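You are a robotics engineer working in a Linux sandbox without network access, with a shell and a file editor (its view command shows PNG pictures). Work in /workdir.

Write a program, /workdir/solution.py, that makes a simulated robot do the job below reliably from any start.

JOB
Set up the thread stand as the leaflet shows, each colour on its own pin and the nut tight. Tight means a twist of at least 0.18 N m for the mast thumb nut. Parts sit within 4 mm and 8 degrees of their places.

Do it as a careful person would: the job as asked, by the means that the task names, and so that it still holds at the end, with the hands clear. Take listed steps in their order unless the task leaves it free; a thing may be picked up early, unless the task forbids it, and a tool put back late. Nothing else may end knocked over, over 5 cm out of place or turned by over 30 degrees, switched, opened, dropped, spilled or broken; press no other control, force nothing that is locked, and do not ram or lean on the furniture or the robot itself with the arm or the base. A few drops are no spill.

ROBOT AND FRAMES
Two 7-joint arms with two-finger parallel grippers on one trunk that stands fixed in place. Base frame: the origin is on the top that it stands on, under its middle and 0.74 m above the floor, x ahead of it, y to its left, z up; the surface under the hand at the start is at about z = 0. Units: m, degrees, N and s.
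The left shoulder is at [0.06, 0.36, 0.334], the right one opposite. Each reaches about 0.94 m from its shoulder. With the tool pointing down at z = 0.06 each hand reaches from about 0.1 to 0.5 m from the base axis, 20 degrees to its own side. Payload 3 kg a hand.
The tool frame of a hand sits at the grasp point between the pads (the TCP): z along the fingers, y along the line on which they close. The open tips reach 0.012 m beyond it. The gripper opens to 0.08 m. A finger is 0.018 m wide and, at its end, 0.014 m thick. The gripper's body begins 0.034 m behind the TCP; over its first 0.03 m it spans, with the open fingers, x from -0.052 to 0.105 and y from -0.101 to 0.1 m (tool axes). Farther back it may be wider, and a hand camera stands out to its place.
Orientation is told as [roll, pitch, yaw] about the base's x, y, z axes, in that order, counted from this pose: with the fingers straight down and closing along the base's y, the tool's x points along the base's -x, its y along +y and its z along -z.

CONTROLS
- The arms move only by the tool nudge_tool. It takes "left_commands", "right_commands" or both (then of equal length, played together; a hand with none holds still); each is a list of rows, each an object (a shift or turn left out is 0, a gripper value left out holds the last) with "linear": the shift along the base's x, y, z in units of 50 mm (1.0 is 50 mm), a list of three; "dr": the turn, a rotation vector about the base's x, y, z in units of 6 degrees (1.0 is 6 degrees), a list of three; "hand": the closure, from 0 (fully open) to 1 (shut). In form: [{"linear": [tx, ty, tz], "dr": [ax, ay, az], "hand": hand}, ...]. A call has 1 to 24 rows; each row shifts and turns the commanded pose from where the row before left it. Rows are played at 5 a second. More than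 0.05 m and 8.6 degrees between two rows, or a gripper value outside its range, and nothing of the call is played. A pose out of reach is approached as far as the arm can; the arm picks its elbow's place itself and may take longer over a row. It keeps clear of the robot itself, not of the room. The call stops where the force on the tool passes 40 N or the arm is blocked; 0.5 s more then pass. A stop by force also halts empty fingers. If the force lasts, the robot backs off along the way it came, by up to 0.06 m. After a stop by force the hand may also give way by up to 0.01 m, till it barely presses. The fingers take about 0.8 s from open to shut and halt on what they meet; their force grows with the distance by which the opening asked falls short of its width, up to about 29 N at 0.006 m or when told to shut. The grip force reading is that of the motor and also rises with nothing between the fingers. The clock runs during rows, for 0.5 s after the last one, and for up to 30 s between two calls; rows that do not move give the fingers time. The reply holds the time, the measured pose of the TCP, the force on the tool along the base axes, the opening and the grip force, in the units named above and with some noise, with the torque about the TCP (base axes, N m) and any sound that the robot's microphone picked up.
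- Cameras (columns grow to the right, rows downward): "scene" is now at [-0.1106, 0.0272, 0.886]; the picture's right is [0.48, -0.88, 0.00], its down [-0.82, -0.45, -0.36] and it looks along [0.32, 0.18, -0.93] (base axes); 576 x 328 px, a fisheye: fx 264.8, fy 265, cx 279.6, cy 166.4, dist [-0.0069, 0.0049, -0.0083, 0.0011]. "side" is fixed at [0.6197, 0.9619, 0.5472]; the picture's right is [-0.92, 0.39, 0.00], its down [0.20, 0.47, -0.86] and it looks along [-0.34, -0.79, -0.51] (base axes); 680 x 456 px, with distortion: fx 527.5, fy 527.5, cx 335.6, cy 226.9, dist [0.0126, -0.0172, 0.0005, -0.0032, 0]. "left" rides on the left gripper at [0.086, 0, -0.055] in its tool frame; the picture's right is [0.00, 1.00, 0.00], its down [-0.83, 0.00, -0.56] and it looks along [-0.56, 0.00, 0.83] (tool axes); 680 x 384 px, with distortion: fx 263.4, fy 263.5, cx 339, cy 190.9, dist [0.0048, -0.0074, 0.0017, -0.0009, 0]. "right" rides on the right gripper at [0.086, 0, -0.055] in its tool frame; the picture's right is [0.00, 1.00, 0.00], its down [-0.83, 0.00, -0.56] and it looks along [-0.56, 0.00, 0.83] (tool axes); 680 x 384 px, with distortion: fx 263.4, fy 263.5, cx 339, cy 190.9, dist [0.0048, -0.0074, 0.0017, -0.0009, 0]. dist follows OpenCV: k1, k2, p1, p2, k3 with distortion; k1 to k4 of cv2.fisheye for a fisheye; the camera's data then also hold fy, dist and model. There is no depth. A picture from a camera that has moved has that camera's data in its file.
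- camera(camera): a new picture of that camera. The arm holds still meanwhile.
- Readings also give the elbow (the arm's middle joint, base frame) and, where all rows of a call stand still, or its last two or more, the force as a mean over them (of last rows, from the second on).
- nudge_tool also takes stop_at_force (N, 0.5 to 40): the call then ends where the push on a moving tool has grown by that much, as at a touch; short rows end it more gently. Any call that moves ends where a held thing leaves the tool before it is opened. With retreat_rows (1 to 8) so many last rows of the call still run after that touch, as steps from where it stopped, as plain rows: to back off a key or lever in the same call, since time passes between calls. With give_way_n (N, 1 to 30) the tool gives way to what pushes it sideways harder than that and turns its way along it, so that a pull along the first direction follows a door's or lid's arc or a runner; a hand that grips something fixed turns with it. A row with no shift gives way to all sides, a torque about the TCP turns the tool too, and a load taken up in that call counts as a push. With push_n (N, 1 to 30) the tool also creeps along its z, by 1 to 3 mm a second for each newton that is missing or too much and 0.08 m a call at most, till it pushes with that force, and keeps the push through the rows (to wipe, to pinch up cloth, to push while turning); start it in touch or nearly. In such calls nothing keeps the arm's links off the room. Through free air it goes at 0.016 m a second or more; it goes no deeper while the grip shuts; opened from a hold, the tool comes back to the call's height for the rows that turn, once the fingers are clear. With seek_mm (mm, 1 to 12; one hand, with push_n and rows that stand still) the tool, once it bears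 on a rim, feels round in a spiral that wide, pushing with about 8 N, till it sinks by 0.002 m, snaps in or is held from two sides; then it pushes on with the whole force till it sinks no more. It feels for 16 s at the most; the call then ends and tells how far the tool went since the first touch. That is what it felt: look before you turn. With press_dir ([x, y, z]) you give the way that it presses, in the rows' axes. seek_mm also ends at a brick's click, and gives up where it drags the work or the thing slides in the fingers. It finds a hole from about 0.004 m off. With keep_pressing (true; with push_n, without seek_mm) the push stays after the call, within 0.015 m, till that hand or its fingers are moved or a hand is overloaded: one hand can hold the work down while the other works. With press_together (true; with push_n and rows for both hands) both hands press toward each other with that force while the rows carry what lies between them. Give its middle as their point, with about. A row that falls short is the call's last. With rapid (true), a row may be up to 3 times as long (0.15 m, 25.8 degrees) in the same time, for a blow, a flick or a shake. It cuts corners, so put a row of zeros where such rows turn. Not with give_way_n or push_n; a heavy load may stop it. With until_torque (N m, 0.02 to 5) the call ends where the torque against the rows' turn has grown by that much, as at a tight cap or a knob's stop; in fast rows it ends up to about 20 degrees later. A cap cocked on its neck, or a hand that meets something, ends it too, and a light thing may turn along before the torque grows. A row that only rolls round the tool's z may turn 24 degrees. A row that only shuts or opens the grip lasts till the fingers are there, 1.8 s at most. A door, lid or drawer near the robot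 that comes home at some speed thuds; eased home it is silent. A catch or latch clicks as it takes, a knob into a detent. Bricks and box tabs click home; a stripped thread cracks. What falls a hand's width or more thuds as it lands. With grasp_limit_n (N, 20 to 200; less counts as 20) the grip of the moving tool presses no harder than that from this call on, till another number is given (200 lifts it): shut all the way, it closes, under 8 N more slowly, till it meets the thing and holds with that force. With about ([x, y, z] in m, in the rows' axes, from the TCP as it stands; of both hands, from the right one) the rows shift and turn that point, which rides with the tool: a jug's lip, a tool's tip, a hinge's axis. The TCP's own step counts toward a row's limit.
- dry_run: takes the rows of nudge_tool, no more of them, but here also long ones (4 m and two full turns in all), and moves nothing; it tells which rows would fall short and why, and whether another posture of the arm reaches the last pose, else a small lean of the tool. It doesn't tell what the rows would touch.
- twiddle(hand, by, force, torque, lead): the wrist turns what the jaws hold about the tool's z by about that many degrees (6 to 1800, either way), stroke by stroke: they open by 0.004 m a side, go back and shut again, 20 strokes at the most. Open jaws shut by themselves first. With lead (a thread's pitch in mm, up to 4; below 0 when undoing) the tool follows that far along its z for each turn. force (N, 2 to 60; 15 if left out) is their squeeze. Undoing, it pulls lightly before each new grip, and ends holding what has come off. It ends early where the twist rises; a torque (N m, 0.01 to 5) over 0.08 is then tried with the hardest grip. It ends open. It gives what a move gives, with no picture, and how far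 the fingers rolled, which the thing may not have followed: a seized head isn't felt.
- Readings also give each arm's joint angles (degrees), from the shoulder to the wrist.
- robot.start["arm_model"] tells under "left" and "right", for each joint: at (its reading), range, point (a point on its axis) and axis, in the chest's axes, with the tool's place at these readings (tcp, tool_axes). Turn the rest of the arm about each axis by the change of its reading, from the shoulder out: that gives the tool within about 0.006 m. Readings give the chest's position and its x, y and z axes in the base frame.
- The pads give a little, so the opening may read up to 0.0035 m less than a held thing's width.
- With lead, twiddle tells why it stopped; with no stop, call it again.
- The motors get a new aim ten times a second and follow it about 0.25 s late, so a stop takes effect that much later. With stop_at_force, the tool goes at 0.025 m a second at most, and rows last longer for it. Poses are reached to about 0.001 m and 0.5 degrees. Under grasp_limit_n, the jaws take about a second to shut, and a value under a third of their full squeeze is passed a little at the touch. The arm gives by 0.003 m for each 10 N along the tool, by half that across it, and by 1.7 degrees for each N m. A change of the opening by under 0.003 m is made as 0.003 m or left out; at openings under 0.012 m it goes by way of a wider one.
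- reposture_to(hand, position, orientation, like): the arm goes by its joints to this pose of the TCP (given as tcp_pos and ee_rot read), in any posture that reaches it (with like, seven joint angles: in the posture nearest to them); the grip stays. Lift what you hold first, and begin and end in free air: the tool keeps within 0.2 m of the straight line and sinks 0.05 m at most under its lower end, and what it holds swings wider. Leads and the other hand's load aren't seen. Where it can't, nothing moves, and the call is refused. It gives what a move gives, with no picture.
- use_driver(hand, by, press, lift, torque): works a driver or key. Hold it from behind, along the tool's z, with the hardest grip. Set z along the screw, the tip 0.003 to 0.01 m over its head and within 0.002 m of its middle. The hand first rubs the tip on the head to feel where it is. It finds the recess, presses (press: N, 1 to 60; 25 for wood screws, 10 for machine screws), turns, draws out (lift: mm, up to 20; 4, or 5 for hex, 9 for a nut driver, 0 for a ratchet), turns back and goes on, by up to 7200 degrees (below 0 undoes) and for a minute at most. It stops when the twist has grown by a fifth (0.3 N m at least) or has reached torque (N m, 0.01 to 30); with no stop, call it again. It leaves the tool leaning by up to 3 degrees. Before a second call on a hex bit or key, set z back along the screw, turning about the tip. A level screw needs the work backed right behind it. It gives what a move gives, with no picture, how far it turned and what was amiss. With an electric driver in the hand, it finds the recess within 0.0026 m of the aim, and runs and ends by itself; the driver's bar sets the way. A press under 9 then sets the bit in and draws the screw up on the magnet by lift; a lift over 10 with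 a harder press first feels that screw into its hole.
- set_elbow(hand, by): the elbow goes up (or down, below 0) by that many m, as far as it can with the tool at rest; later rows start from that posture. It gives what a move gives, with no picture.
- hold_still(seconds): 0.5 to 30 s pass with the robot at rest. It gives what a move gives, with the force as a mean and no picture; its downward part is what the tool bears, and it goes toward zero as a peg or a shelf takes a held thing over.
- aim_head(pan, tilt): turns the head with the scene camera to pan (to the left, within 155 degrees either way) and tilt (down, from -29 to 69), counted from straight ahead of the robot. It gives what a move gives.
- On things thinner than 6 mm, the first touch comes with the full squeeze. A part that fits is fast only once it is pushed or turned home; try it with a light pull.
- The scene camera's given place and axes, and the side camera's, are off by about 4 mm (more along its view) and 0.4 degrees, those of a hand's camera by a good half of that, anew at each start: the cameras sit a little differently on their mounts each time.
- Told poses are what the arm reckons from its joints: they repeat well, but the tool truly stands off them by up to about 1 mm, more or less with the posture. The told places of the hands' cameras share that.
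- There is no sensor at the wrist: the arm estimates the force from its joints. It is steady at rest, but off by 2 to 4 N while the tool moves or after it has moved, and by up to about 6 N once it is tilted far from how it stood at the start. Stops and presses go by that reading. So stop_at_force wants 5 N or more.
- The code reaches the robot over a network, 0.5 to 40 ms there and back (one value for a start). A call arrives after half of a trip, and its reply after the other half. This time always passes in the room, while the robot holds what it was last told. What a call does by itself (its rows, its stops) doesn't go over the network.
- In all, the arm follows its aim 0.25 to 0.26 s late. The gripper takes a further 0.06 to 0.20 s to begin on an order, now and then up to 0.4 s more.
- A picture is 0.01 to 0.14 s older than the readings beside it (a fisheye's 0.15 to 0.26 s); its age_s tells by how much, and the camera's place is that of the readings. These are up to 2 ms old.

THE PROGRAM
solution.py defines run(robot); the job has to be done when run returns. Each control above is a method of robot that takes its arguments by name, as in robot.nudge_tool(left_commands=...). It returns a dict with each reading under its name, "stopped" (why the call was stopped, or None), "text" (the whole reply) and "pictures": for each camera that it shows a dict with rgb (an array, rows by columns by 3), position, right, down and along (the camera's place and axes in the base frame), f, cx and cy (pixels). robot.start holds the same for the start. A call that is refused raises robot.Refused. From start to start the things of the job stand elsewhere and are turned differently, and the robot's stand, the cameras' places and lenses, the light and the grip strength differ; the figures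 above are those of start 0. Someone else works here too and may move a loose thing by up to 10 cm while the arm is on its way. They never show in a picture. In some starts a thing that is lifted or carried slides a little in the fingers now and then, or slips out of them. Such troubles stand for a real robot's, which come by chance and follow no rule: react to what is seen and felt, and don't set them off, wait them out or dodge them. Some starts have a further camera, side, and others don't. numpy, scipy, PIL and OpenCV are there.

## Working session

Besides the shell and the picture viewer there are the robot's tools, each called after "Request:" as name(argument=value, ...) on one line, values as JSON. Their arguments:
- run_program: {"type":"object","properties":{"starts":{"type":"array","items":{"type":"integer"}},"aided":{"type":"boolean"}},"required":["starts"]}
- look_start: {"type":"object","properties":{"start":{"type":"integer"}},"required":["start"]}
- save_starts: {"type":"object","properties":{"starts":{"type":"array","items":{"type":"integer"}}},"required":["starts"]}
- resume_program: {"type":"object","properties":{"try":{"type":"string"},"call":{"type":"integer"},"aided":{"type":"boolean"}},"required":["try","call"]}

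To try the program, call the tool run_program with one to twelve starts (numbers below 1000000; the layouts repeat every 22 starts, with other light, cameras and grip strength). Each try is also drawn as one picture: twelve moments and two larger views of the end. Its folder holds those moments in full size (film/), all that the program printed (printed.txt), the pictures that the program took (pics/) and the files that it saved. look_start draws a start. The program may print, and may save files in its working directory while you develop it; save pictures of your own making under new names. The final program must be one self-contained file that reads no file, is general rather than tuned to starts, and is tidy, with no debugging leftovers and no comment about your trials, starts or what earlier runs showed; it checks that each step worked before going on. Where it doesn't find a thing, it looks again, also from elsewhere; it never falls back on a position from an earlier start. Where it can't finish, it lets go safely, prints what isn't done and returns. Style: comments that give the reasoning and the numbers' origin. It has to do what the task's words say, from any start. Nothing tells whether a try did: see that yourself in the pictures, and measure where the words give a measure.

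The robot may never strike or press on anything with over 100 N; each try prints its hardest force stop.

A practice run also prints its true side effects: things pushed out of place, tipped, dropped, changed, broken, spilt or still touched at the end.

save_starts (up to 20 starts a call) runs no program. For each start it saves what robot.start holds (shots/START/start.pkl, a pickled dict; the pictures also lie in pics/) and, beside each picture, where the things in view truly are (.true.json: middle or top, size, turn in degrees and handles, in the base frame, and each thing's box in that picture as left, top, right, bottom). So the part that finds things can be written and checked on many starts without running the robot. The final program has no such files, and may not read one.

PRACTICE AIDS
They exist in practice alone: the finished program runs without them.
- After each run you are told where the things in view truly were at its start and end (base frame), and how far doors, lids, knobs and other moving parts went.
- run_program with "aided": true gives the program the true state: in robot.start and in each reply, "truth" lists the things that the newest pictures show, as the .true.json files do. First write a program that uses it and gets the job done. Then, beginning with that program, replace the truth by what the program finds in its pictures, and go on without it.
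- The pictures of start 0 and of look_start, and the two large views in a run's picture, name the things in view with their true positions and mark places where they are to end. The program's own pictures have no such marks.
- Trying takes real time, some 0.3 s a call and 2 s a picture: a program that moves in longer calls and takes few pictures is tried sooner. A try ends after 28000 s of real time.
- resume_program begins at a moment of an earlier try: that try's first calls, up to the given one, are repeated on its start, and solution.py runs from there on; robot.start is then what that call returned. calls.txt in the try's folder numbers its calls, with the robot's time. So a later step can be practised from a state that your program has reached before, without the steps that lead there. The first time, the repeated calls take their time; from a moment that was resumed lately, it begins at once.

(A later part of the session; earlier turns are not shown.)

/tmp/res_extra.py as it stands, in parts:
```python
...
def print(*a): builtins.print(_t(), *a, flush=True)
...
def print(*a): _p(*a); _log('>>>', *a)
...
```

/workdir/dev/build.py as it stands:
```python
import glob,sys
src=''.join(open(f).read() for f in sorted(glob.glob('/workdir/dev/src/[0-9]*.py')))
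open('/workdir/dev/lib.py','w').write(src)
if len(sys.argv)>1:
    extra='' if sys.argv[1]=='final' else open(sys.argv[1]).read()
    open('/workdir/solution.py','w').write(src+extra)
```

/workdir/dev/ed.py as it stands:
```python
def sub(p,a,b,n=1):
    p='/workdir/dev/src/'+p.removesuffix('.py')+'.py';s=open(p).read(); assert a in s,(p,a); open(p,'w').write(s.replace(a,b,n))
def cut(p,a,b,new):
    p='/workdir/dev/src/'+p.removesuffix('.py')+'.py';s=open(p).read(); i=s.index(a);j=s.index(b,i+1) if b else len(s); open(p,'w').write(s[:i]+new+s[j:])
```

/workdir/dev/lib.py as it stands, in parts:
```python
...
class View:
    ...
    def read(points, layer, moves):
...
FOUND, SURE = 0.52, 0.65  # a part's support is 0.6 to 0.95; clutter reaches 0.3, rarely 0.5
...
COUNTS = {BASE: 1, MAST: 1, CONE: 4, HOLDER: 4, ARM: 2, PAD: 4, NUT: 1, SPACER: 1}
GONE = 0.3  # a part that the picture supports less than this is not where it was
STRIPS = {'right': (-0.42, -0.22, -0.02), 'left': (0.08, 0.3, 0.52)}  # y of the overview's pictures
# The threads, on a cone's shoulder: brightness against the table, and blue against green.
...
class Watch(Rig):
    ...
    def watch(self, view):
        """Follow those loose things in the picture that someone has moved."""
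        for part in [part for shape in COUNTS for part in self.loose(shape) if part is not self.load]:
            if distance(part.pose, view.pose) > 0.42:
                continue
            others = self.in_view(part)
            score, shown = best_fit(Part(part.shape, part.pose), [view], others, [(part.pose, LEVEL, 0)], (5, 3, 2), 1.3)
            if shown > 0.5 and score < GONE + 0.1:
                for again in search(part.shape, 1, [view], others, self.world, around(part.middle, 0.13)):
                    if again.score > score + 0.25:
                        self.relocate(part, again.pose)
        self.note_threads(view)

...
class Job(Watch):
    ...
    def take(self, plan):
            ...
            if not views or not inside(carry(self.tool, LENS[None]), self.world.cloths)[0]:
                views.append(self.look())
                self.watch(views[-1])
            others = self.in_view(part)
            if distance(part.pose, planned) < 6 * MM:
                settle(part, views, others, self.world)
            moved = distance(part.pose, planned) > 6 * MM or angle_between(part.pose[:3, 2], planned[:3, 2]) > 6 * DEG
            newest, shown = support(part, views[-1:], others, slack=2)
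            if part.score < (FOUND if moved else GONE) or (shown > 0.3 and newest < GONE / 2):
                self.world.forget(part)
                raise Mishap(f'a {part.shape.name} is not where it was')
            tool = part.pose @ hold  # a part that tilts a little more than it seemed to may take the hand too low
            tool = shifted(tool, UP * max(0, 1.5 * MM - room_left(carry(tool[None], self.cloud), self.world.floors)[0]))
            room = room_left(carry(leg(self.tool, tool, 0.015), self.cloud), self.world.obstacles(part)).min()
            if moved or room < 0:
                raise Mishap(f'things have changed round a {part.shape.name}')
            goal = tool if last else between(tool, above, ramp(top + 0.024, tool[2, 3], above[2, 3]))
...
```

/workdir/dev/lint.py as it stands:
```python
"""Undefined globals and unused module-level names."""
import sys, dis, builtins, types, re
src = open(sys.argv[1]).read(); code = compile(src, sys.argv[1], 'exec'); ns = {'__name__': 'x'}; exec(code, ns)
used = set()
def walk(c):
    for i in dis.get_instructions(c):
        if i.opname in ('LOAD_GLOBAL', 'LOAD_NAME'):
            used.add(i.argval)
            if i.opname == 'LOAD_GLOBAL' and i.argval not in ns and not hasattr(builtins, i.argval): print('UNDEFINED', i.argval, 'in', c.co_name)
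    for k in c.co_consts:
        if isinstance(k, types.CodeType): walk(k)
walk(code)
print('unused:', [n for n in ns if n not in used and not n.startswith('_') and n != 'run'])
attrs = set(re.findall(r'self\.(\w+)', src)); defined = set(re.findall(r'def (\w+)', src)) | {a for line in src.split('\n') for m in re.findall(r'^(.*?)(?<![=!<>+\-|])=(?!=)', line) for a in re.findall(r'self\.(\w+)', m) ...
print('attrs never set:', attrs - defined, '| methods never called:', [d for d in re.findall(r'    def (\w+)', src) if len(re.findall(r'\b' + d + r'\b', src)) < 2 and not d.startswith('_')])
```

```bash
cd /workdir/dev; grep -n "^FOUND\|^SURE\|FOUND, \|GONE + 0.1" src/*.py; python3 - <<'EOF'
from ed import *
sub('9a_watch', "GONE = 0.3  # a part that the picture supports less than this is not where it was\n",
    "GONE, DOUBTFUL = 0.3, 0.4  # a part that the picture supports less than this is not, or may not be, where it was\n")
sub('9a_watch', "score < GONE + 0.1:", "score < DOUBTFUL:")
sub('9b_job', "(FOUND if moved else GONE)", "(FOUND if moved else DOUBTFUL)")
EOF
python3 build.py; python3 lint.py lib.py; python3 build.py final; wc ../solution.py; tail -12 ../solution.py
```

```text
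src/4_search.py:12:FOUND, SURE = 0.52, 0.65  # a part's support is 0.6 to 0.95; clutter reaches 0.3, rarely 0.5
src/9a_watch.py:204:            if shown > 0.5 and score < GONE + 0.1:
unused: []
attrs never set: set() | methods never called: []
  2148  14496 113407 ../solution.py
                print(f'At the end: {reason}.')
        left = [seat.name for seat in self.seats if seat.part is None] + ['tightening the nut'] * (not self.tight)
        print(f'Not done: {", ".join(left)}.' if left else 'The thread stand is set up, and its nut is tight.')


def run(robot):
    job = Job(robot)
    try:
        job.do()
    except (Unfinished, Mishap) as reason:
        print(f'Stopping: {reason}.')
    job.finish()
```

Request:
run_program(starts=[220,221,222,223,224,225,226,227,228,229,230,231])

```text
start 220: the program ran to its end; ended at 1435 s after 669 calls; force stops 0; side effects: none; picture: runs/043_start220/film.png
truly, at the start (base frame, m): thread stand base middle [0.348, 0.154, 0.045], turned -88.0 degrees; cone pad middle [0.229, -0.007, 0.013], turned 28.0 degrees; cone holder middle [0.42, -0.01, 0.033], turned -90.0 degrees; overlock cone middle [0.345, 0.332, 0.067], turned -94.0 degrees; cone pad middle [0.253, -0.1, 0.013], turned -90.0 degrees; cone holder middle [0.415, -0.09, 0.033], turned -90.0 degrees; overlock cone middle [0.296, 0.424, 0.067], turned 9.0 degrees; cone pad middle [0.138, -0.19, 0.005], turned -128.0 degrees; cone holder middle [0.466, -0.197, 0.033], turned -143.0 degrees; overlock cone middle [0.252, 0.338, 0.067], turned -94.0 degrees; cone pad middle [0.34, -0.012, 0.013], turned -90.0 degrees; cone holder middle [0.485, -0.06, 0.033], turned -90.0 degrees; overlock cone middle [0.402, 0.424, 0.067],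 turned -72.0 degrees; square mast middle [0.483, -0.145, 0.118], turned -90.0 degrees; thread guide arm middle [0.321, 0.522, 0.018], turned -4.0 degrees; thread guide arm middle [0.324, 0.572, 0.018], turned -4.0 degrees
truly, at the end (base frame, m): thread stand base middle [0.348, 0.154, 0.045], turned -88.0 degrees; cone pad middle [0.292, 0.095, 0.019], turned 32.0 degrees; cone holder middle [0.292, 0.095, 0.049], turned -69.0 degrees; overlock cone middle [0.405, 0.214, 0.083], turned -102.0 degrees; cone pad middle [0.404, 0.214, 0.019], turned -89.0 degrees; cone holder middle [0.288, 0.21, 0.049], turned -129.0 degrees; overlock cone middle [0.407, 0.099, 0.083], turned -42.0 degrees; cone pad middle [0.407, 0.098, 0.019], turned -66.0 degrees; cone holder middle [0.407, 0.098, 0.049], turned -111.0 degrees; overlock cone middle [0.289, 0.21, 0.083], turned 118.0 degrees; cone pad middle [0.289, 0.21, 0.019], turned -67.0 degrees; cone holder middle [0.404, 0.214, 0.049], turned -68.0 degrees; overlock cone middle [0.291, 0.095, 0.083], turned 139.0 degrees; square mast middle [0.348, 0.154, 0.124], turned -43.0 degrees; thread guide arm middle [0.348, 0.154, 0.217], turned 43.0 degrees; thread guide arm middle [0.347, 0.154, 0.193], turned -44.0 degrees
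The mast has met the rim of its seat.
The mast has met the rim of its seat.
The thread stand is set up, and its nut is tight.

start 221: the program ran to its end; ended at 1372 s after 656 calls; force stops 0; side effects: none; picture: runs/043_start221/film.png
truly, at the start (base frame, m): thread stand base middle [0.355, 0.05, 0.045], turned -90.0 degrees; cone pad middle [0.181, -0.103, 0.005], turned -123.0 degrees; cone holder middle [0.42, -0.11, 0.033], turned -90.0 degrees; overlock cone middle [0.463, 0.315, 0.067], turned 6.0 degrees; cone pad middle [0.341, -0.293, 0.013], turned -30.0 degrees; cone holder middle [0.404, -0.207, 0.033], turned -142.0 degrees; overlock cone middle [0.183, 0.302, 0.059], turned -6.0 degrees; cone pad middle [0.181, -0.28, 0.005], turned 57.0 degrees; cone holder middle [0.415, -0.285, 0.033], turned -90.0 degrees; overlock cone middle [0.26, 0.238, 0.067], turned -92.0 degrees; cone pad middle [0.321, -0.14, 0.013], turned 153.0 degrees; cone holder middle [0.485, -0.102, 0.033], turned -111.0 degrees; overlock cone middle [0.374, 0.231, 0.067], turned -3.0 degrees; square mast middle [0.483, -0.245, 0.118], turned -90.0 degrees; thread guide arm middle [0.323, 0.424, 0.018], turned -2.0 degrees; thread guide arm middle [0.324, 0.474, 0.018], turned -2.0 degrees
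truly, at the end (base frame, m): thread stand base middle [0.355, 0.05, 0.045], turned -90.0 degrees; cone pad middle [0.297, -0.008, 0.019], turned -105.0 degrees; cone holder middle [0.298, -0.008, 0.049], turned -70.0 degrees; overlock cone middle [0.412, 0.107, 0.083], turned -34.0 degrees; cone pad middle [0.413, 0.108, 0.019], turned 129.0 degrees; cone holder middle [0.297, 0.108, 0.049], turned -102.0 degrees; overlock cone middle [0.414, -0.006, 0.083], turned -26.0 degrees; cone pad middle [0.413, -0.008, 0.019], turned 7.0 degrees; cone holder middle [0.414, -0.008, 0.049], turned -39.0 degrees; overlock cone middle [0.297, 0.107, 0.083], turned -111.0 degrees; cone pad middle [0.297, 0.108, 0.019], turned 172.0 degrees; cone holder middle [0.413, 0.108, 0.049], turned -81.0 degrees; overlock cone middle [0.297, -0.008, 0.083], turned -104.0 degrees; square mast middle [0.355, 0.05, 0.124], turned -44.0 degrees; thread guide arm middle [0.355, 0.05, 0.217], turned -135.0 degrees; thread guide arm middle [0.355, 0.05, 0.193], turned -44.0 degrees
The thread stand is set up, and its nut is tight.

start 222: the program ran to its end; ended at 1317 s after 615 calls; force stops 0; side effects: none; picture: runs/043_start222/film.png
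truly, at the start (base frame, m): thread stand base middle [0.355, -0.05, 0.045], turned -90.0 degrees; cone pad middle [0.253, -0.212, 0.013], turned -90.0 degrees; cone holder middle [0.479, -0.395, 0.033], turned 156.0 degrees; overlock cone middle [0.446, 0.107, 0.067], turned 6.0 degrees; cone pad middle [0.232, -0.3, 0.013], turned 135.0 degrees; cone holder middle [0.415, -0.29, 0.033], turned -90.0 degrees; overlock cone middle [0.185, 0.22, 0.059], turned 143.0 degrees; cone pad middle [0.222, -0.39, 0.013], turned 88.0 degrees; cone holder middle [0.387, -0.358, 0.033], turned 87.0 degrees; overlock cone middle [0.246, 0.126, 0.067], turned -11.0 degrees; cone pad middle [0.339, -0.243, 0.013], turned -3.0 degrees; cone holder middle [0.469, -0.195, 0.033], turned -162.0 degrees; overlock cone middle [0.383, 0.193, 0.067], turned 89.0 degrees; square mast middle [0.483, -0.345, 0.118], turned -90.0 degrees; thread guide arm middle [0.32, 0.31, 0.018], turned 0.0 degrees; thread guide arm middle [0.32, 0.36, 0.018], turned 0.0 degrees
truly, at the end (base frame, m): thread stand base middle [0.355, -0.05, 0.045], turned -90.0 degrees; cone pad middle [0.297, 0.009, 0.019], turned -90.0 degrees; cone holder middle [0.413, -0.108, 0.049], turned -147.0 degrees; overlock cone middle [0.413, 0.008, 0.083], turned -5.0 degrees; cone pad middle [0.413, 0.009, 0.019], turned 4.0 degrees; cone holder middle [0.297, 0.009, 0.049], turned -50.0 degrees; overlock cone middle [0.414, -0.109, 0.083], turned -167.0 degrees; cone pad middle [0.414, -0.108, 0.019], turned 97.0 degrees; cone holder middle [0.297, -0.108, 0.049], turned 138.0 degrees; overlock cone middle [0.296, 0.008, 0.083], turned -21.0 degrees; cone pad middle [0.297, -0.108, 0.019], turned -3.0 degrees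; cone holder middle [0.412, 0.008, 0.049], turned -142.0 degrees; overlock cone middle [0.297, -0.108, 0.083], turned -21.0 degrees; square mast middle [0.355, -0.05, 0.124], turned -45.0 degrees; thread guide arm middle [0.355, -0.05, 0.193], turned -46.0 degrees; thread guide arm middle [0.355, -0.05, 0.217], turned 45.0 degrees
The thread stand is set up, and its nut is tight.

start 223: the program ran to its end; ended at 1486 s after 693 calls; force stops 0; side effects: none; picture: runs/043_start223/film.png
truly, at the start (base frame, m): thread stand base middle [0.355, -0.05, 0.045], turned -90.0 degrees; cone pad middle [0.253, -0.212, 0.013], turned -90.0 degrees; cone holder middle [0.42, -0.21, 0.033], turned -90.0 degrees; overlock cone middle [0.376, 0.242, 0.067], turned 177.0 degrees; cone pad middle [0.22, -0.299, 0.013], turned 140.0 degrees; cone holder middle [0.426, -0.331, 0.033], turned -109.0 degrees; overlock cone middle [0.263, 0.218, 0.067], turned -90.0 degrees; cone pad middle [0.212, -0.398, 0.012], turned 111.0 degrees; cone holder middle [0.437, -0.403, 0.033], turned 147.0 degrees; overlock cone middle [0.117, 0.118, 0.059], turned 107.0 degrees; cone pad middle [0.34, -0.212, 0.013], turned -90.0 degrees; cone holder middle [0.485, -0.26, 0.033], turned -90.0 degrees; overlock cone middle [0.45, 0.109, 0.067], turned 61.0 degrees; square mast middle [0.483, -0.345, 0.118], turned -90.0 degrees; thread guide arm middle [0.32, 0.31, 0.018], turned 0.0 degrees; thread guide arm middle [0.32, 0.36, 0.018], turned 0.0 degrees
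truly, at the end (base frame, m): thread stand base middle [0.355, -0.05, 0.045], turned -90.0 degrees; cone pad middle [0.298, -0.108, 0.019], turned -80.0 degrees; cone holder middle [0.297, 0.009, 0.049], turned -51.0 degrees; overlock cone middle [0.413, 0.007, 0.083], turned 159.0 degrees; cone pad middle [0.413, 0.009, 0.019], turned 102.0 degrees; cone holder middle [0.413, 0.007, 0.049], turned -68.0 degrees; overlock cone middle [0.412, -0.108, 0.083], turned -60.0 degrees; cone pad middle [0.414, -0.108, 0.019], turned 32.0 degrees; cone holder middle [0.413, -0.108, 0.049], turned 144.0 degrees; overlock cone middle [0.297, 0.007, 0.083], turned 87.0 degrees; cone pad middle [0.297, 0.007, 0.019], turned -40.0 degrees; cone holder middle [0.297, -0.108, 0.049], turned -60.0 degrees; overlock cone middle [0.296, -0.108, 0.083], turned -38.0 degrees; square mast middle [0.355, -0.05, 0.124], turned -44.0 degrees; thread guide arm middle [0.355, -0.05, 0.193], turned -44.0 degrees; thread guide arm middle [0.355, -0.05, 0.217], turned 45.0 degrees
Once more: things have changed round a nut.
The thread stand is set up, and its nut is tight.

start 224: the program ran to its end; ended at 1474 s after 705 calls; force stops 0; side effects: none; picture: runs/043_start224/film.png
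truly, at the start (base frame, m): thread stand base middle [0.416, 0.143, 0.045], turned -91.0 degrees; cone pad middle [0.22, -0.001, 0.013], turned 4.0 degrees; cone holder middle [0.42, -0.01, 0.033], turned -90.0 degrees; overlock cone middle [0.345, 0.338, 0.067], turned -91.0 degrees; cone pad middle [0.343, -0.095, 0.013], turned -79.0 degrees; cone holder middle [0.415, -0.09, 0.033], turned -90.0 degrees; overlock cone middle [0.27, 0.444, 0.067], turned 114.0 degrees; cone pad middle [0.148, -0.191, 0.005], turned -31.0 degrees; cone holder middle [0.45, -0.193, 0.033], turned 158.0 degrees; overlock cone middle [0.251, 0.34, 0.067], turned -91.0 degrees; cone pad middle [0.34, -0.012, 0.013], turned -90.0 degrees; cone holder middle [0.485, -0.06, 0.033], turned -90.0 degrees; overlock cone middle [0.38, 0.429, 0.067], turned -27.0 degrees; square mast middle [0.483, -0.145, 0.118], turned -90.0 degrees; thread guide arm middle [0.312, 0.527, 0.018], turned -1.0 degrees; thread guide arm middle [0.313, 0.577, 0.018], turned -1.0 degrees
truly, at the end (base frame, m): thread stand base middle [0.416, 0.143, 0.045], turned -91.0 degrees; cone pad middle [0.476, 0.2, 0.019], turned -6.0 degrees; cone holder middle [0.359, 0.202, 0.049], turned -71.0 degrees; overlock cone middle [0.474, 0.201, 0.083], turned -67.0 degrees; cone pad middle [0.357, 0.086, 0.019], turned -67.0 degrees; cone holder middle [0.357, 0.086, 0.049], turned -71.0 degrees; overlock cone middle [0.473, 0.084, 0.083], turned 14.0 degrees; cone pad middle [0.474, 0.084, 0.019], turned 19.0 degrees; cone holder middle [0.474, 0.085, 0.049], turned -93.0 degrees; overlock cone middle [0.359, 0.202, 0.083], turned 17.0 degrees; cone pad middle [0.359, 0.202, 0.019], turned -80.0 degrees; cone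 holder middle [0.475, 0.2, 0.049], turned -61.0 degrees; overlock cone middle [0.357, 0.087, 0.083], turned 179.0 degrees; square mast middle [0.416, 0.143, 0.124], turned -46.0 degrees; thread guide arm middle [0.416, 0.143, 0.217], turned -132.0 degrees; thread guide arm middle [0.416, 0.143, 0.193], turned -47.0 degrees
Once more: the cone has slipped out of the fingers.
Once more: the cone has slipped out of the fingers.
The nut has met the rim of its seat.
The nut has met the rim of its seat.
The thread stand is set up, and its nut is tight.

start 225: the program ran to its end; ended at 1327 s after 637 calls; force stops 0; side effects: none; picture: runs/043_start225/film.png
truly, at the start (base frame, m): thread stand base middle [0.355, 0.05, 0.045], turned -90.0 degrees; cone pad middle [0.253, -0.112, 0.013], turned -90.0 degrees; cone holder middle [0.42, -0.11, 0.033], turned -90.0 degrees; overlock cone middle [0.357, 0.222, 0.067], turned -90.0 degrees; cone pad middle [0.253, -0.2, 0.013], turned -90.0 degrees; cone holder middle [0.411, -0.21, 0.033], turned 127.0 degrees; overlock cone middle [0.237, 0.321, 0.067], turned 175.0 degrees; cone pad middle [0.14, -0.221, 0.005], turned -167.0 degrees; cone holder middle [0.461, -0.291, 0.033], turned 86.0 degrees; overlock cone middle [0.273, 0.236, 0.067], turned 163.0 degrees; cone pad middle [0.34, -0.112, 0.013], turned -90.0 degrees; cone holder middle [0.485, -0.16, 0.033], turned -90.0 degrees; overlock cone middle [0.357, 0.318, 0.067], turned -90.0 degrees; square mast middle [0.483, -0.245, 0.118], turned -90.0 degrees; thread guide arm middle [0.32, 0.41, 0.018], turned 0.0 degrees; thread guide arm middle [0.32, 0.46, 0.018], turned 0.0 degrees
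truly, at the end (base frame, m): thread stand base middle [0.355, 0.05, 0.045], turned -90.0 degrees; cone pad middle [0.297, -0.007, 0.019], turned -80.0 degrees; cone holder middle [0.297, -0.008, 0.049], turned -70.0 degrees; overlock cone middle [0.412, 0.108, 0.083], turned -111.0 degrees; cone pad middle [0.413, 0.108, 0.019], turned -40.0 degrees; cone holder middle [0.297, 0.108, 0.049], turned 127.0 degrees; overlock cone middle [0.412, -0.009, 0.083], turned 115.0 degrees; cone pad middle [0.413, -0.008, 0.019], turned -86.0 degrees; cone holder middle [0.413, -0.008, 0.049], turned 137.0 degrees; overlock cone middle [0.297, 0.107, 0.083], turned 143.0 degrees; cone pad middle [0.297, 0.107, 0.019], turned -49.0 degrees; cone holder middle [0.413, 0.108, 0.049], turned -60.0 degrees; overlock cone middle [0.297, -0.008, 0.083], turned -161.0 degrees; square mast middle [0.355, 0.05, 0.124], turned -44.0 degrees; thread guide arm middle [0.355, 0.05, 0.217], turned -134.0 degrees; thread guide arm middle [0.355, 0.05, 0.193], turned -43.0 degrees
The thread stand is set up, and its nut is tight.

start 226: the program ran to its end; ended at 1478 s after 694 calls; force stops 0; side effects: none; picture: runs/043_start226/film.png
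truly, at the start (base frame, m): thread stand base middle [0.356, -0.004, 0.045], turned -91.0 degrees; cone pad middle [0.168, -0.212, 0.005], turned -93.0 degrees; cone holder middle [0.42, -0.16, 0.033], turned -90.0 degrees; overlock cone middle [0.357, 0.172, 0.067], turned -90.0 degrees; cone pad middle [0.253, -0.25, 0.013], turned -90.0 degrees; cone holder middle [0.459, -0.23, 0.033], turned -18.0 degrees; overlock cone middle [0.132, 0.241, 0.059], turned -128.0 degrees; cone pad middle [0.253, -0.338, 0.013], turned -90.0 degrees; cone holder middle [0.431, -0.309, 0.033], turned 168.0 degrees; overlock cone middle [0.264, 0.194, 0.067], turned -76.0 degrees; cone pad middle [0.34, -0.162, 0.013], turned -90.0 degrees; cone holder middle [0.34, -0.344, 0.033], turned -179.0 degrees; overlock cone middle [0.444, 0.197, 0.067], turned -161.0 degrees; square mast middle [0.483, -0.295, 0.118], turned -90.0 degrees; thread guide arm middle [0.32, 0.36, 0.018], turned 0.0 degrees; thread guide arm middle [0.32, 0.41, 0.018], turned 0.0 degrees
truly, at the end (base frame, m): thread stand base middle [0.356, -0.004, 0.045], turned -91.0 degrees; cone pad middle [0.416, 0.054, 0.019], turned -73.0 degrees; cone holder middle [0.3, 0.056, 0.049], turned -61.0 degrees; overlock cone middle [0.415, 0.053, 0.083], turned -101.0 degrees; cone pad middle [0.297, -0.061, 0.019], turned -62.0 degrees; cone holder middle [0.298, -0.061, 0.049], turned 11.0 degrees; overlock cone middle [0.414, -0.062, 0.083], turned -178.0 degrees; cone pad middle [0.414, -0.063, 0.019], turned -120.0 degrees; cone holder middle [0.414, -0.063, 0.049], turned -109.0 degrees; overlock cone middle [0.3, 0.055, 0.083], turned -87.0 degrees; cone pad middle [0.299, 0.054, 0.019], turned -66.0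 degrees; cone holder middle [0.416, 0.053, 0.049], turned -150.0 degrees; overlock cone middle [0.298, -0.061, 0.083], turned 88.0 degrees; square mast middle [0.356, -0.004, 0.124], turned -46.0 degrees; thread guide arm middle [0.356, -0.004, 0.217], turned 43.0 degrees; thread guide arm middle [0.357, -0.004, 0.193], turned -46.0 degrees
Once more: the nut has slipped out of the fingers.
The thread stand is set up, and its nut is tight.

start 227: the program ran to its end; ended at 1375 s after 648 calls; force stops 0; side effects: none; picture: runs/043_start227/film.png
truly, at the start (base frame, m): thread stand base middle [0.384, -0.145, 0.045], turned -88.0 degrees; cone pad middle [0.253, -0.312, 0.013], turned -90.0 degrees; cone holder middle [0.42, -0.31, 0.033], turned -90.0 degrees; overlock cone middle [0.455, 0.098, 0.067], turned 127.0 degrees; cone pad middle [0.253, -0.4, 0.013], turned -90.0 degrees; cone holder middle [0.415, -0.39, 0.033], turned -90.0 degrees; overlock cone middle [0.145, 0.149, 0.059], turned -105.0 degrees; cone pad middle [0.157, -0.465, 0.005], turned 135.0 degrees; cone holder middle [0.474, -0.509, 0.033], turned -89.0 degrees; overlock cone middle [0.138, 0.022, 0.059], turned -169.0 degrees; cone pad middle [0.34, -0.312, 0.013], turned -90.0 degrees; cone holder middle [0.485, -0.36, 0.033], turned -90.0 degrees; overlock cone middle [0.357, 0.118, 0.067], turned -90.0 degrees; square mast middle [0.483, -0.445, 0.118], turned -90.0 degrees; thread guide arm middle [0.32, 0.21, 0.018], turned 0.0 degrees; thread guide arm middle [0.32, 0.26, 0.018], turned 0.0 degrees
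truly, at the end (base frame, m): thread stand base middle [0.384, -0.145, 0.045], turned -88.0 degrees; cone pad middle [0.329, -0.204, 0.019], turned -58.0 degrees; cone holder middle [0.329, -0.204, 0.049], turned -68.0 degrees; overlock cone middle [0.441, -0.085, 0.083], turned 108.0 degrees; cone pad middle [0.441, -0.085, 0.019], turned -1.0 degrees; cone holder middle [0.325, -0.089, 0.049], turned -98.0 degrees; overlock cone middle [0.444, -0.201, 0.083], turned -102.0 degrees; cone pad middle [0.444, -0.201, 0.019], turned -145.0 degrees; overlock cone middle [0.324, -0.088, 0.083], turned -36.0 degrees; cone pad middle [0.324, -0.089, 0.019], turned -39.0 degrees; cone holder middle [0.441, -0.085, 0.049], turned -58.0 degrees; overlock cone middle [0.328, -0.204, 0.083], turned -177.0 degrees; square mast middle [0.384, -0.145, 0.124], turned -42.0 degrees; thread guide arm middle [0.385, -0.145, 0.193], turned -43.0 degrees; thread guide arm middle [0.384, -0.145, 0.217], turned 50.0 degrees; arm spacer middle [0.385, -0.144, 0.205], turned 129.0 degrees
The thread stand is set up, and its nut is tight.

start 228: the program ran to its end; ended at 1438 s after 693 calls; force stops 0; side effects: none; picture: runs/043_start228/film.png
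truly, at the start (base frame, m): thread stand base middle [0.352, -0.145, 0.045], turned -91.0 degrees; cone pad middle [0.253, -0.312, 0.013], turned -90.0 degrees; cone holder middle [0.42, -0.31, 0.033], turned -90.0 degrees; overlock cone middle [0.394, 0.009, 0.067], turned -171.0 degrees; cone pad middle [0.253, -0.4, 0.013], turned -90.0 degrees; cone holder middle [0.415, -0.39, 0.033], turned -90.0 degrees; overlock cone middle [0.263, 0.118, 0.067], turned -90.0 degrees; cone pad middle [0.14, -0.52, 0.005], turned 34.0 degrees; cone holder middle [0.451, -0.503, 0.033], turned 149.0 degrees; overlock cone middle [0.141, 0.053, 0.059], turned 106.0 degrees; cone pad middle [0.34, -0.312, 0.013], turned -90.0 degrees; cone holder middle [0.485, -0.36, 0.033], turned -90.0 degrees; overlock cone middle [0.44, 0.136, 0.067], turned -153.0 degrees; square mast middle [0.483, -0.445, 0.118], turned -90.0 degrees; thread guide arm middle [0.32, 0.21, 0.018], turned 0.0 degrees; thread guide arm middle [0.32, 0.26, 0.018], turned 0.0 degrees
truly, at the end (base frame, m): thread stand base middle [0.352, -0.145, 0.045], turned -91.0 degrees; cone pad middle [0.41, -0.088, 0.019], turned -160.0 degrees; cone holder middle [0.294, -0.202, 0.049], turned -50.0 degrees; overlock cone middle [0.41, -0.086, 0.083], turned -112.0 degrees; cone pad middle [0.292, -0.202, 0.019], turned -38.0 degrees; cone holder middle [0.295, -0.086, 0.049], turned -111.0 degrees; overlock cone middle [0.409, -0.204, 0.083], turned -111.0 degrees; cone pad middle [0.409, -0.204, 0.019], turned 163.0 degrees; cone holder middle [0.408, -0.203, 0.049], turned -142.0 degrees; overlock cone middle [0.293, -0.085, 0.083], turned -154.0 degrees; cone pad middle [0.295, -0.086, 0.019], turned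 -82.0 degrees; cone holder middle [0.411, -0.088, 0.049], turned -82.0 degrees; overlock cone middle [0.292, -0.201, 0.083], turned 107.0 degrees; square mast middle [0.352, -0.145, 0.124], turned -45.0 degrees; thread guide arm middle [0.351, -0.145, 0.217], turned 44.0 degrees; thread guide arm middle [0.352, -0.145, 0.193], turned -45.0 degrees
Once more: the guide arm has slipped out of the fingers.
Once more: the nut has slipped out of the fingers.
A picture is left out: the right arm finds no way there
The thread stand is set up, and its nut is tight.

start 229: the program ran to its end; ended at 1357 s after 649 calls; force stops 0; side effects: none; picture: runs/043_start229/film.png
truly, at the start (base frame, m): thread stand base middle [0.369, 0.149, 0.045], turned -91.0 degrees; cone pad middle [0.253, -0.012, 0.013], turned -90.0 degrees; cone holder middle [0.42, -0.01, 0.033], turned -90.0 degrees; overlock cone middle [0.375, 0.306, 0.067], turned 4.0 degrees; cone pad middle [0.253, -0.1, 0.013], turned -90.0 degrees; cone holder middle [0.415, -0.09, 0.033], turned -90.0 degrees; overlock cone middle [0.222, 0.422, 0.067], turned -17.0 degrees; cone pad middle [0.148, -0.217, 0.005], turned -91.0 degrees; cone holder middle [0.415, -0.185, 0.033], turned -90.0 degrees; overlock cone middle [0.276, 0.321, 0.067], turned -1.0 degrees; cone pad middle [0.34, -0.012, 0.013], turned -90.0 degrees; cone holder middle [0.335, -0.104, 0.033], turned -160.0 degrees; overlock cone middle [0.472, 0.363, 0.067], turned 48.0 degrees; square mast middle [0.483, -0.145, 0.118], turned -90.0 degrees; thread guide arm middle [0.325, 0.509, 0.018], turned -1.0 degrees; thread guide arm middle [0.326, 0.559, 0.018], turned -1.0 degrees
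truly, at the end (base frame, m): thread stand base middle [0.369, 0.149, 0.045], turned -91.0 degrees; cone pad middle [0.31, 0.093, 0.019], turned -92.0 degrees; cone holder middle [0.312, 0.208, 0.049], turned 9.0 degrees; overlock cone middle [0.429, 0.207, 0.083], turned -7.0 degrees; cone pad middle [0.429, 0.206, 0.019], turned -119.0 degrees; cone holder middle [0.428, 0.206, 0.049], turned -61.0 degrees; overlock cone middle [0.427, 0.09, 0.083], turned -129.0 degrees; cone pad middle [0.426, 0.09, 0.019], turned -15.0 degrees; cone holder middle [0.427, 0.09, 0.049], turned -70.0 degrees; overlock cone middle [0.312, 0.208, 0.083], turned 108.0 degrees; cone pad middle [0.313, 0.208, 0.019], turned -108.0 degrees; cone holder middle [0.31, 0.093, 0.049], turned -141.0 degrees; overlock cone middle [0.31, 0.093, 0.083], turned -93.0 degrees; square mast middle [0.369, 0.149, 0.124], turned -45.0 degrees; thread guide arm middle [0.369, 0.149, 0.217], turned 40.0 degrees; thread guide arm middle [0.37, 0.149, 0.193], turned -46.0 degrees
Once more: a holder is not where it was.
The thread stand is set up, and its nut is tight.

start 230: the program ran to its end; ended at 1389 s after 675 calls; force stops 0; side effects: none; picture: runs/043_start230/film.png
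truly, at the start (base frame, m): thread stand base middle [0.267, -0.055, 0.045], turned 180.0 degrees; cone pad middle [0.253, -0.212, 0.013], turned -90.0 degrees; cone holder middle [0.42, -0.21, 0.033], turned -90.0 degrees; overlock cone middle [0.378, 0.104, 0.067], turned 142.0 degrees; cone pad middle [0.217, -0.298, 0.013], turned 128.0 degrees; cone holder middle [0.415, -0.29, 0.033], turned -90.0 degrees; overlock cone middle [0.257, 0.24, 0.067], turned -156.0 degrees; cone pad middle [0.253, -0.388, 0.013], turned -90.0 degrees; cone holder middle [0.398, -0.375, 0.033], turned -117.0 degrees; overlock cone middle [0.089, 0.167, 0.059], turned 68.0 degrees; cone pad middle [0.337, -0.254, 0.013], turned -40.0 degrees; cone holder middle [0.485, -0.26, 0.033], turned -90.0 degrees; overlock cone middle [0.482, 0.201, 0.067], turned 22.0 degrees; square mast middle [0.483, -0.345, 0.118], turned -90.0 degrees; thread guide arm middle [0.32, 0.31, 0.018], turned 0.0 degrees; thread guide arm middle [0.32, 0.36, 0.018], turned 0.0 degrees
truly, at the end (base frame, m): thread stand base middle [0.267, -0.055, 0.045], turned 180.0 degrees; cone pad middle [0.325, 0.003, 0.019], turned -72.0 degrees; cone holder middle [0.21, 0.003, 0.049], turned -41.0 degrees; overlock cone middle [0.325, -0.113, 0.083], turned 119.0 degrees; cone pad middle [0.325, -0.113, 0.019], turned 106.0 degrees; cone holder middle [0.325, 0.004, 0.049], turned -71.0 degrees; overlock cone middle [0.208, -0.113, 0.083], turned 66.0 degrees; cone pad middle [0.208, -0.112, 0.019], turned -14.0 degrees; cone holder middle [0.208, -0.112, 0.049], turned 31.0 degrees; overlock cone middle [0.325, 0.003, 0.083], turned -69.0 degrees; cone pad middle [0.209, 0.003, 0.019], turned 13.0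 degrees; cone holder middle [0.325, -0.113, 0.049], turned -61.0 degrees; overlock cone middle [0.21, 0.004, 0.083], turned 32.0 degrees; square mast middle [0.267, -0.055, 0.124], turned -47.0 degrees; thread guide arm middle [0.267, -0.055, 0.217], turned -48.0 degrees; thread guide arm middle [0.267, -0.055, 0.193], turned -138.0 degrees
The thread stand is set up, and its nut is tight.

start 231: the program ran to its end; ended at 1469 s after 679 calls; force stops 0; side effects: none; picture: runs/043_start231/film.png
truly, at the start (base frame, m): thread stand base middle [0.412, -0.005, 0.045], turned 1.0 degrees; cone pad middle [0.253, -0.162, 0.013], turned -90.0 degrees; cone holder middle [0.42, -0.16, 0.033], turned -90.0 degrees; overlock cone middle [0.429, 0.163, 0.067], turned -92.0 degrees; cone pad middle [0.228, -0.241, 0.013], turned -180.0 degrees; cone holder middle [0.404, -0.247, 0.033], turned -40.0 degrees; overlock cone middle [0.295, 0.262, 0.067], turned 156.0 degrees; cone pad middle [0.253, -0.338, 0.013], turned -90.0 degrees; cone holder middle [0.396, -0.33, 0.033], turned 44.0 degrees; overlock cone middle [0.157, 0.186, 0.059], turned -48.0 degrees; cone pad middle [0.34, -0.162, 0.013], turned -90.0 degrees; cone holder middle [0.485, -0.21, 0.033], turned -90.0 degrees; overlock cone middle [0.418, 0.268, 0.067], turned -125.0 degrees; square mast middle [0.483, -0.295, 0.118], turned -90.0 degrees; thread guide arm middle [0.32, 0.36, 0.018], turned 0.0 degrees; thread guide arm middle [0.32, 0.41, 0.018], turned 0.0 degrees
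truly, at the end (base frame, m): thread stand base middle [0.412, -0.005, 0.045], turned 1.0 degrees; cone pad middle [0.471, -0.063, 0.019], turned 132.0 degrees; cone holder middle [0.47, -0.063, 0.049], turned -79.0 degrees; overlock cone middle [0.353, 0.053, 0.083], turned -92.0 degrees; cone pad middle [0.353, 0.053, 0.019], turned -151.0 degrees; cone holder middle [0.354, -0.064, 0.049], turned -8.0 degrees; overlock cone middle [0.469, 0.054, 0.083], turned -114.0 degrees; cone pad middle [0.47, 0.053, 0.019], turned -173.0 degrees; cone holder middle [0.469, 0.054, 0.049], turned 114.0 degrees; overlock cone middle [0.354, -0.064, 0.083], turned -88.0 degrees; cone pad middle [0.355, -0.064, 0.019], turned -77.0 degrees; cone holder middle [0.353, 0.053, 0.049], turned -49.0 degrees; overlock cone middle [0.47, -0.063, 0.083], turned -178.0 degrees; square mast middle [0.412, -0.005, 0.124], turned -44.0 degrees; thread guide arm middle [0.412, -0.005, 0.217], turned 136.0 degrees; thread guide arm middle [0.412, -0.004, 0.193], turned 46.0 degrees
Once more: things have changed round a pad.
Once more: the pad has slipped out of the fingers.
Once more: the pad has slipped out of the fingers.
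The thread stand is set up, and its nut is tight.
```

```bash
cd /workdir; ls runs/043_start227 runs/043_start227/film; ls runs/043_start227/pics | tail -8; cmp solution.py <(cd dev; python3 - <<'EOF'
import glob,sys
sys.stdout.write(open('lib.py').read())
EOF
) && echo same-as-lib; tail -12 runs/043_start227/calls.txt | cut -c1-250
```

```text
runs/043_start227:
calls.txt
film
film.png
pics
printed.txt
solution.py

runs/043_start227/film:
00_0s.png
01_37s.png
02_71s.png
03_113s.png
04_204s.png
05_299s.png
06_467s.png
07_651s.png
08_855s.png
09_1001s.png
10_1174s.png
11_1375s.png
683_right.json
683_right.png
685_right.json
685_right.png
689_right.json
689_right.png
702_right.json
702_right.png
same-as-lib
637 1203.8 s nudge_tool
638 1205.5 s nudge_tool
639 1206.6 s nudge_tool
640 1269.4 s twiddle
641 1341.9 s twiddle
642 1366.4 s twiddle
643 1367.8 s nudge_tool
644 1369.8 s nudge_tool
645 1369.8 s camera
646 1371.1 s nudge_tool
647 1372.7 s reposture_to
648 1374.9 s reposture_to
```

View /workdir/runs/043_start227/film.png

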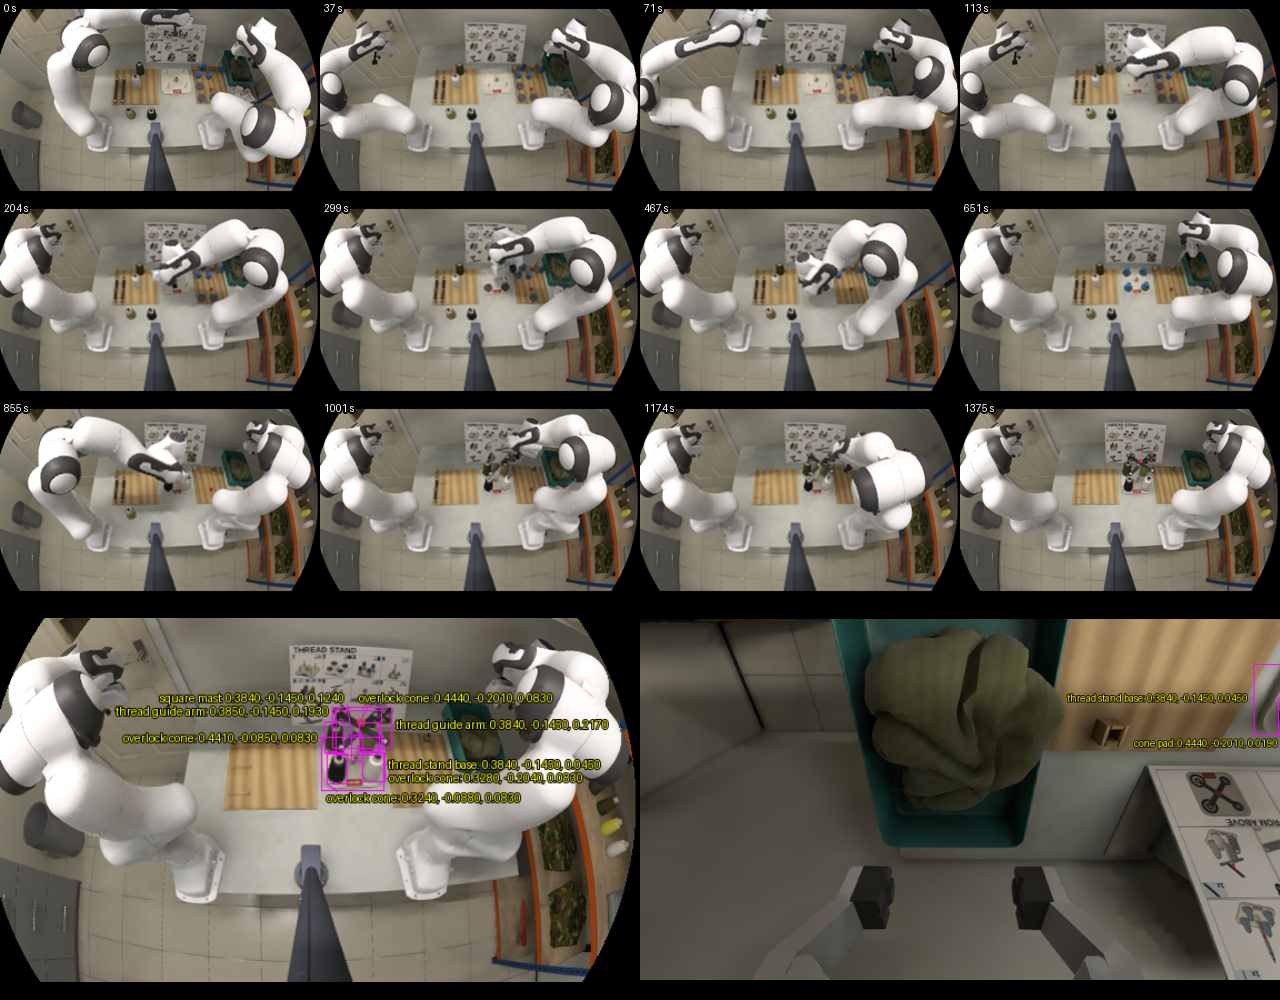

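```bash
cd /workdir; python3 - <<'EOF'
import glob, cv2, numpy as np
tiles=[]
for s in range(220,232):
    f=sorted(glob.glob(f'runs/043_start{s}/pics/*.png'))[-1]
    im=cv2.imread(f)
    im=im[:, 100:580].copy()
    cv2.putText(im,str(s),(5,22),cv2.FONT_HERSHEY_SIMPLEX,0.8,(0,255,255),2)
    tiles.append(im)
m=np.vstack([np.hstack(tiles[i:i+4]) for i in (0,4,8)])
cv2.imwrite('/tmp/end043.png',m)
a=cv2.imread('runs/043_start227/film/07_651s.png'); print(a.shape)
h,w=a.shape[:2]
b=cv2.imread('runs/043_start227/film/11_1375s.png')
crop=lambda i: cv2.resize(i[int(h*.15):int(h*.6), int(w*.3):int(w*.8)],None,fx=3,fy=3,interpolation=cv2.INTER_CUBIC)
cv2.imwrite('/tmp/s227.png',np.hstack([crop(a),crop(b)]))
EOF
ls runs/043_start227/pics | wc -l
```

```text
(400, 640, 3)
246
```

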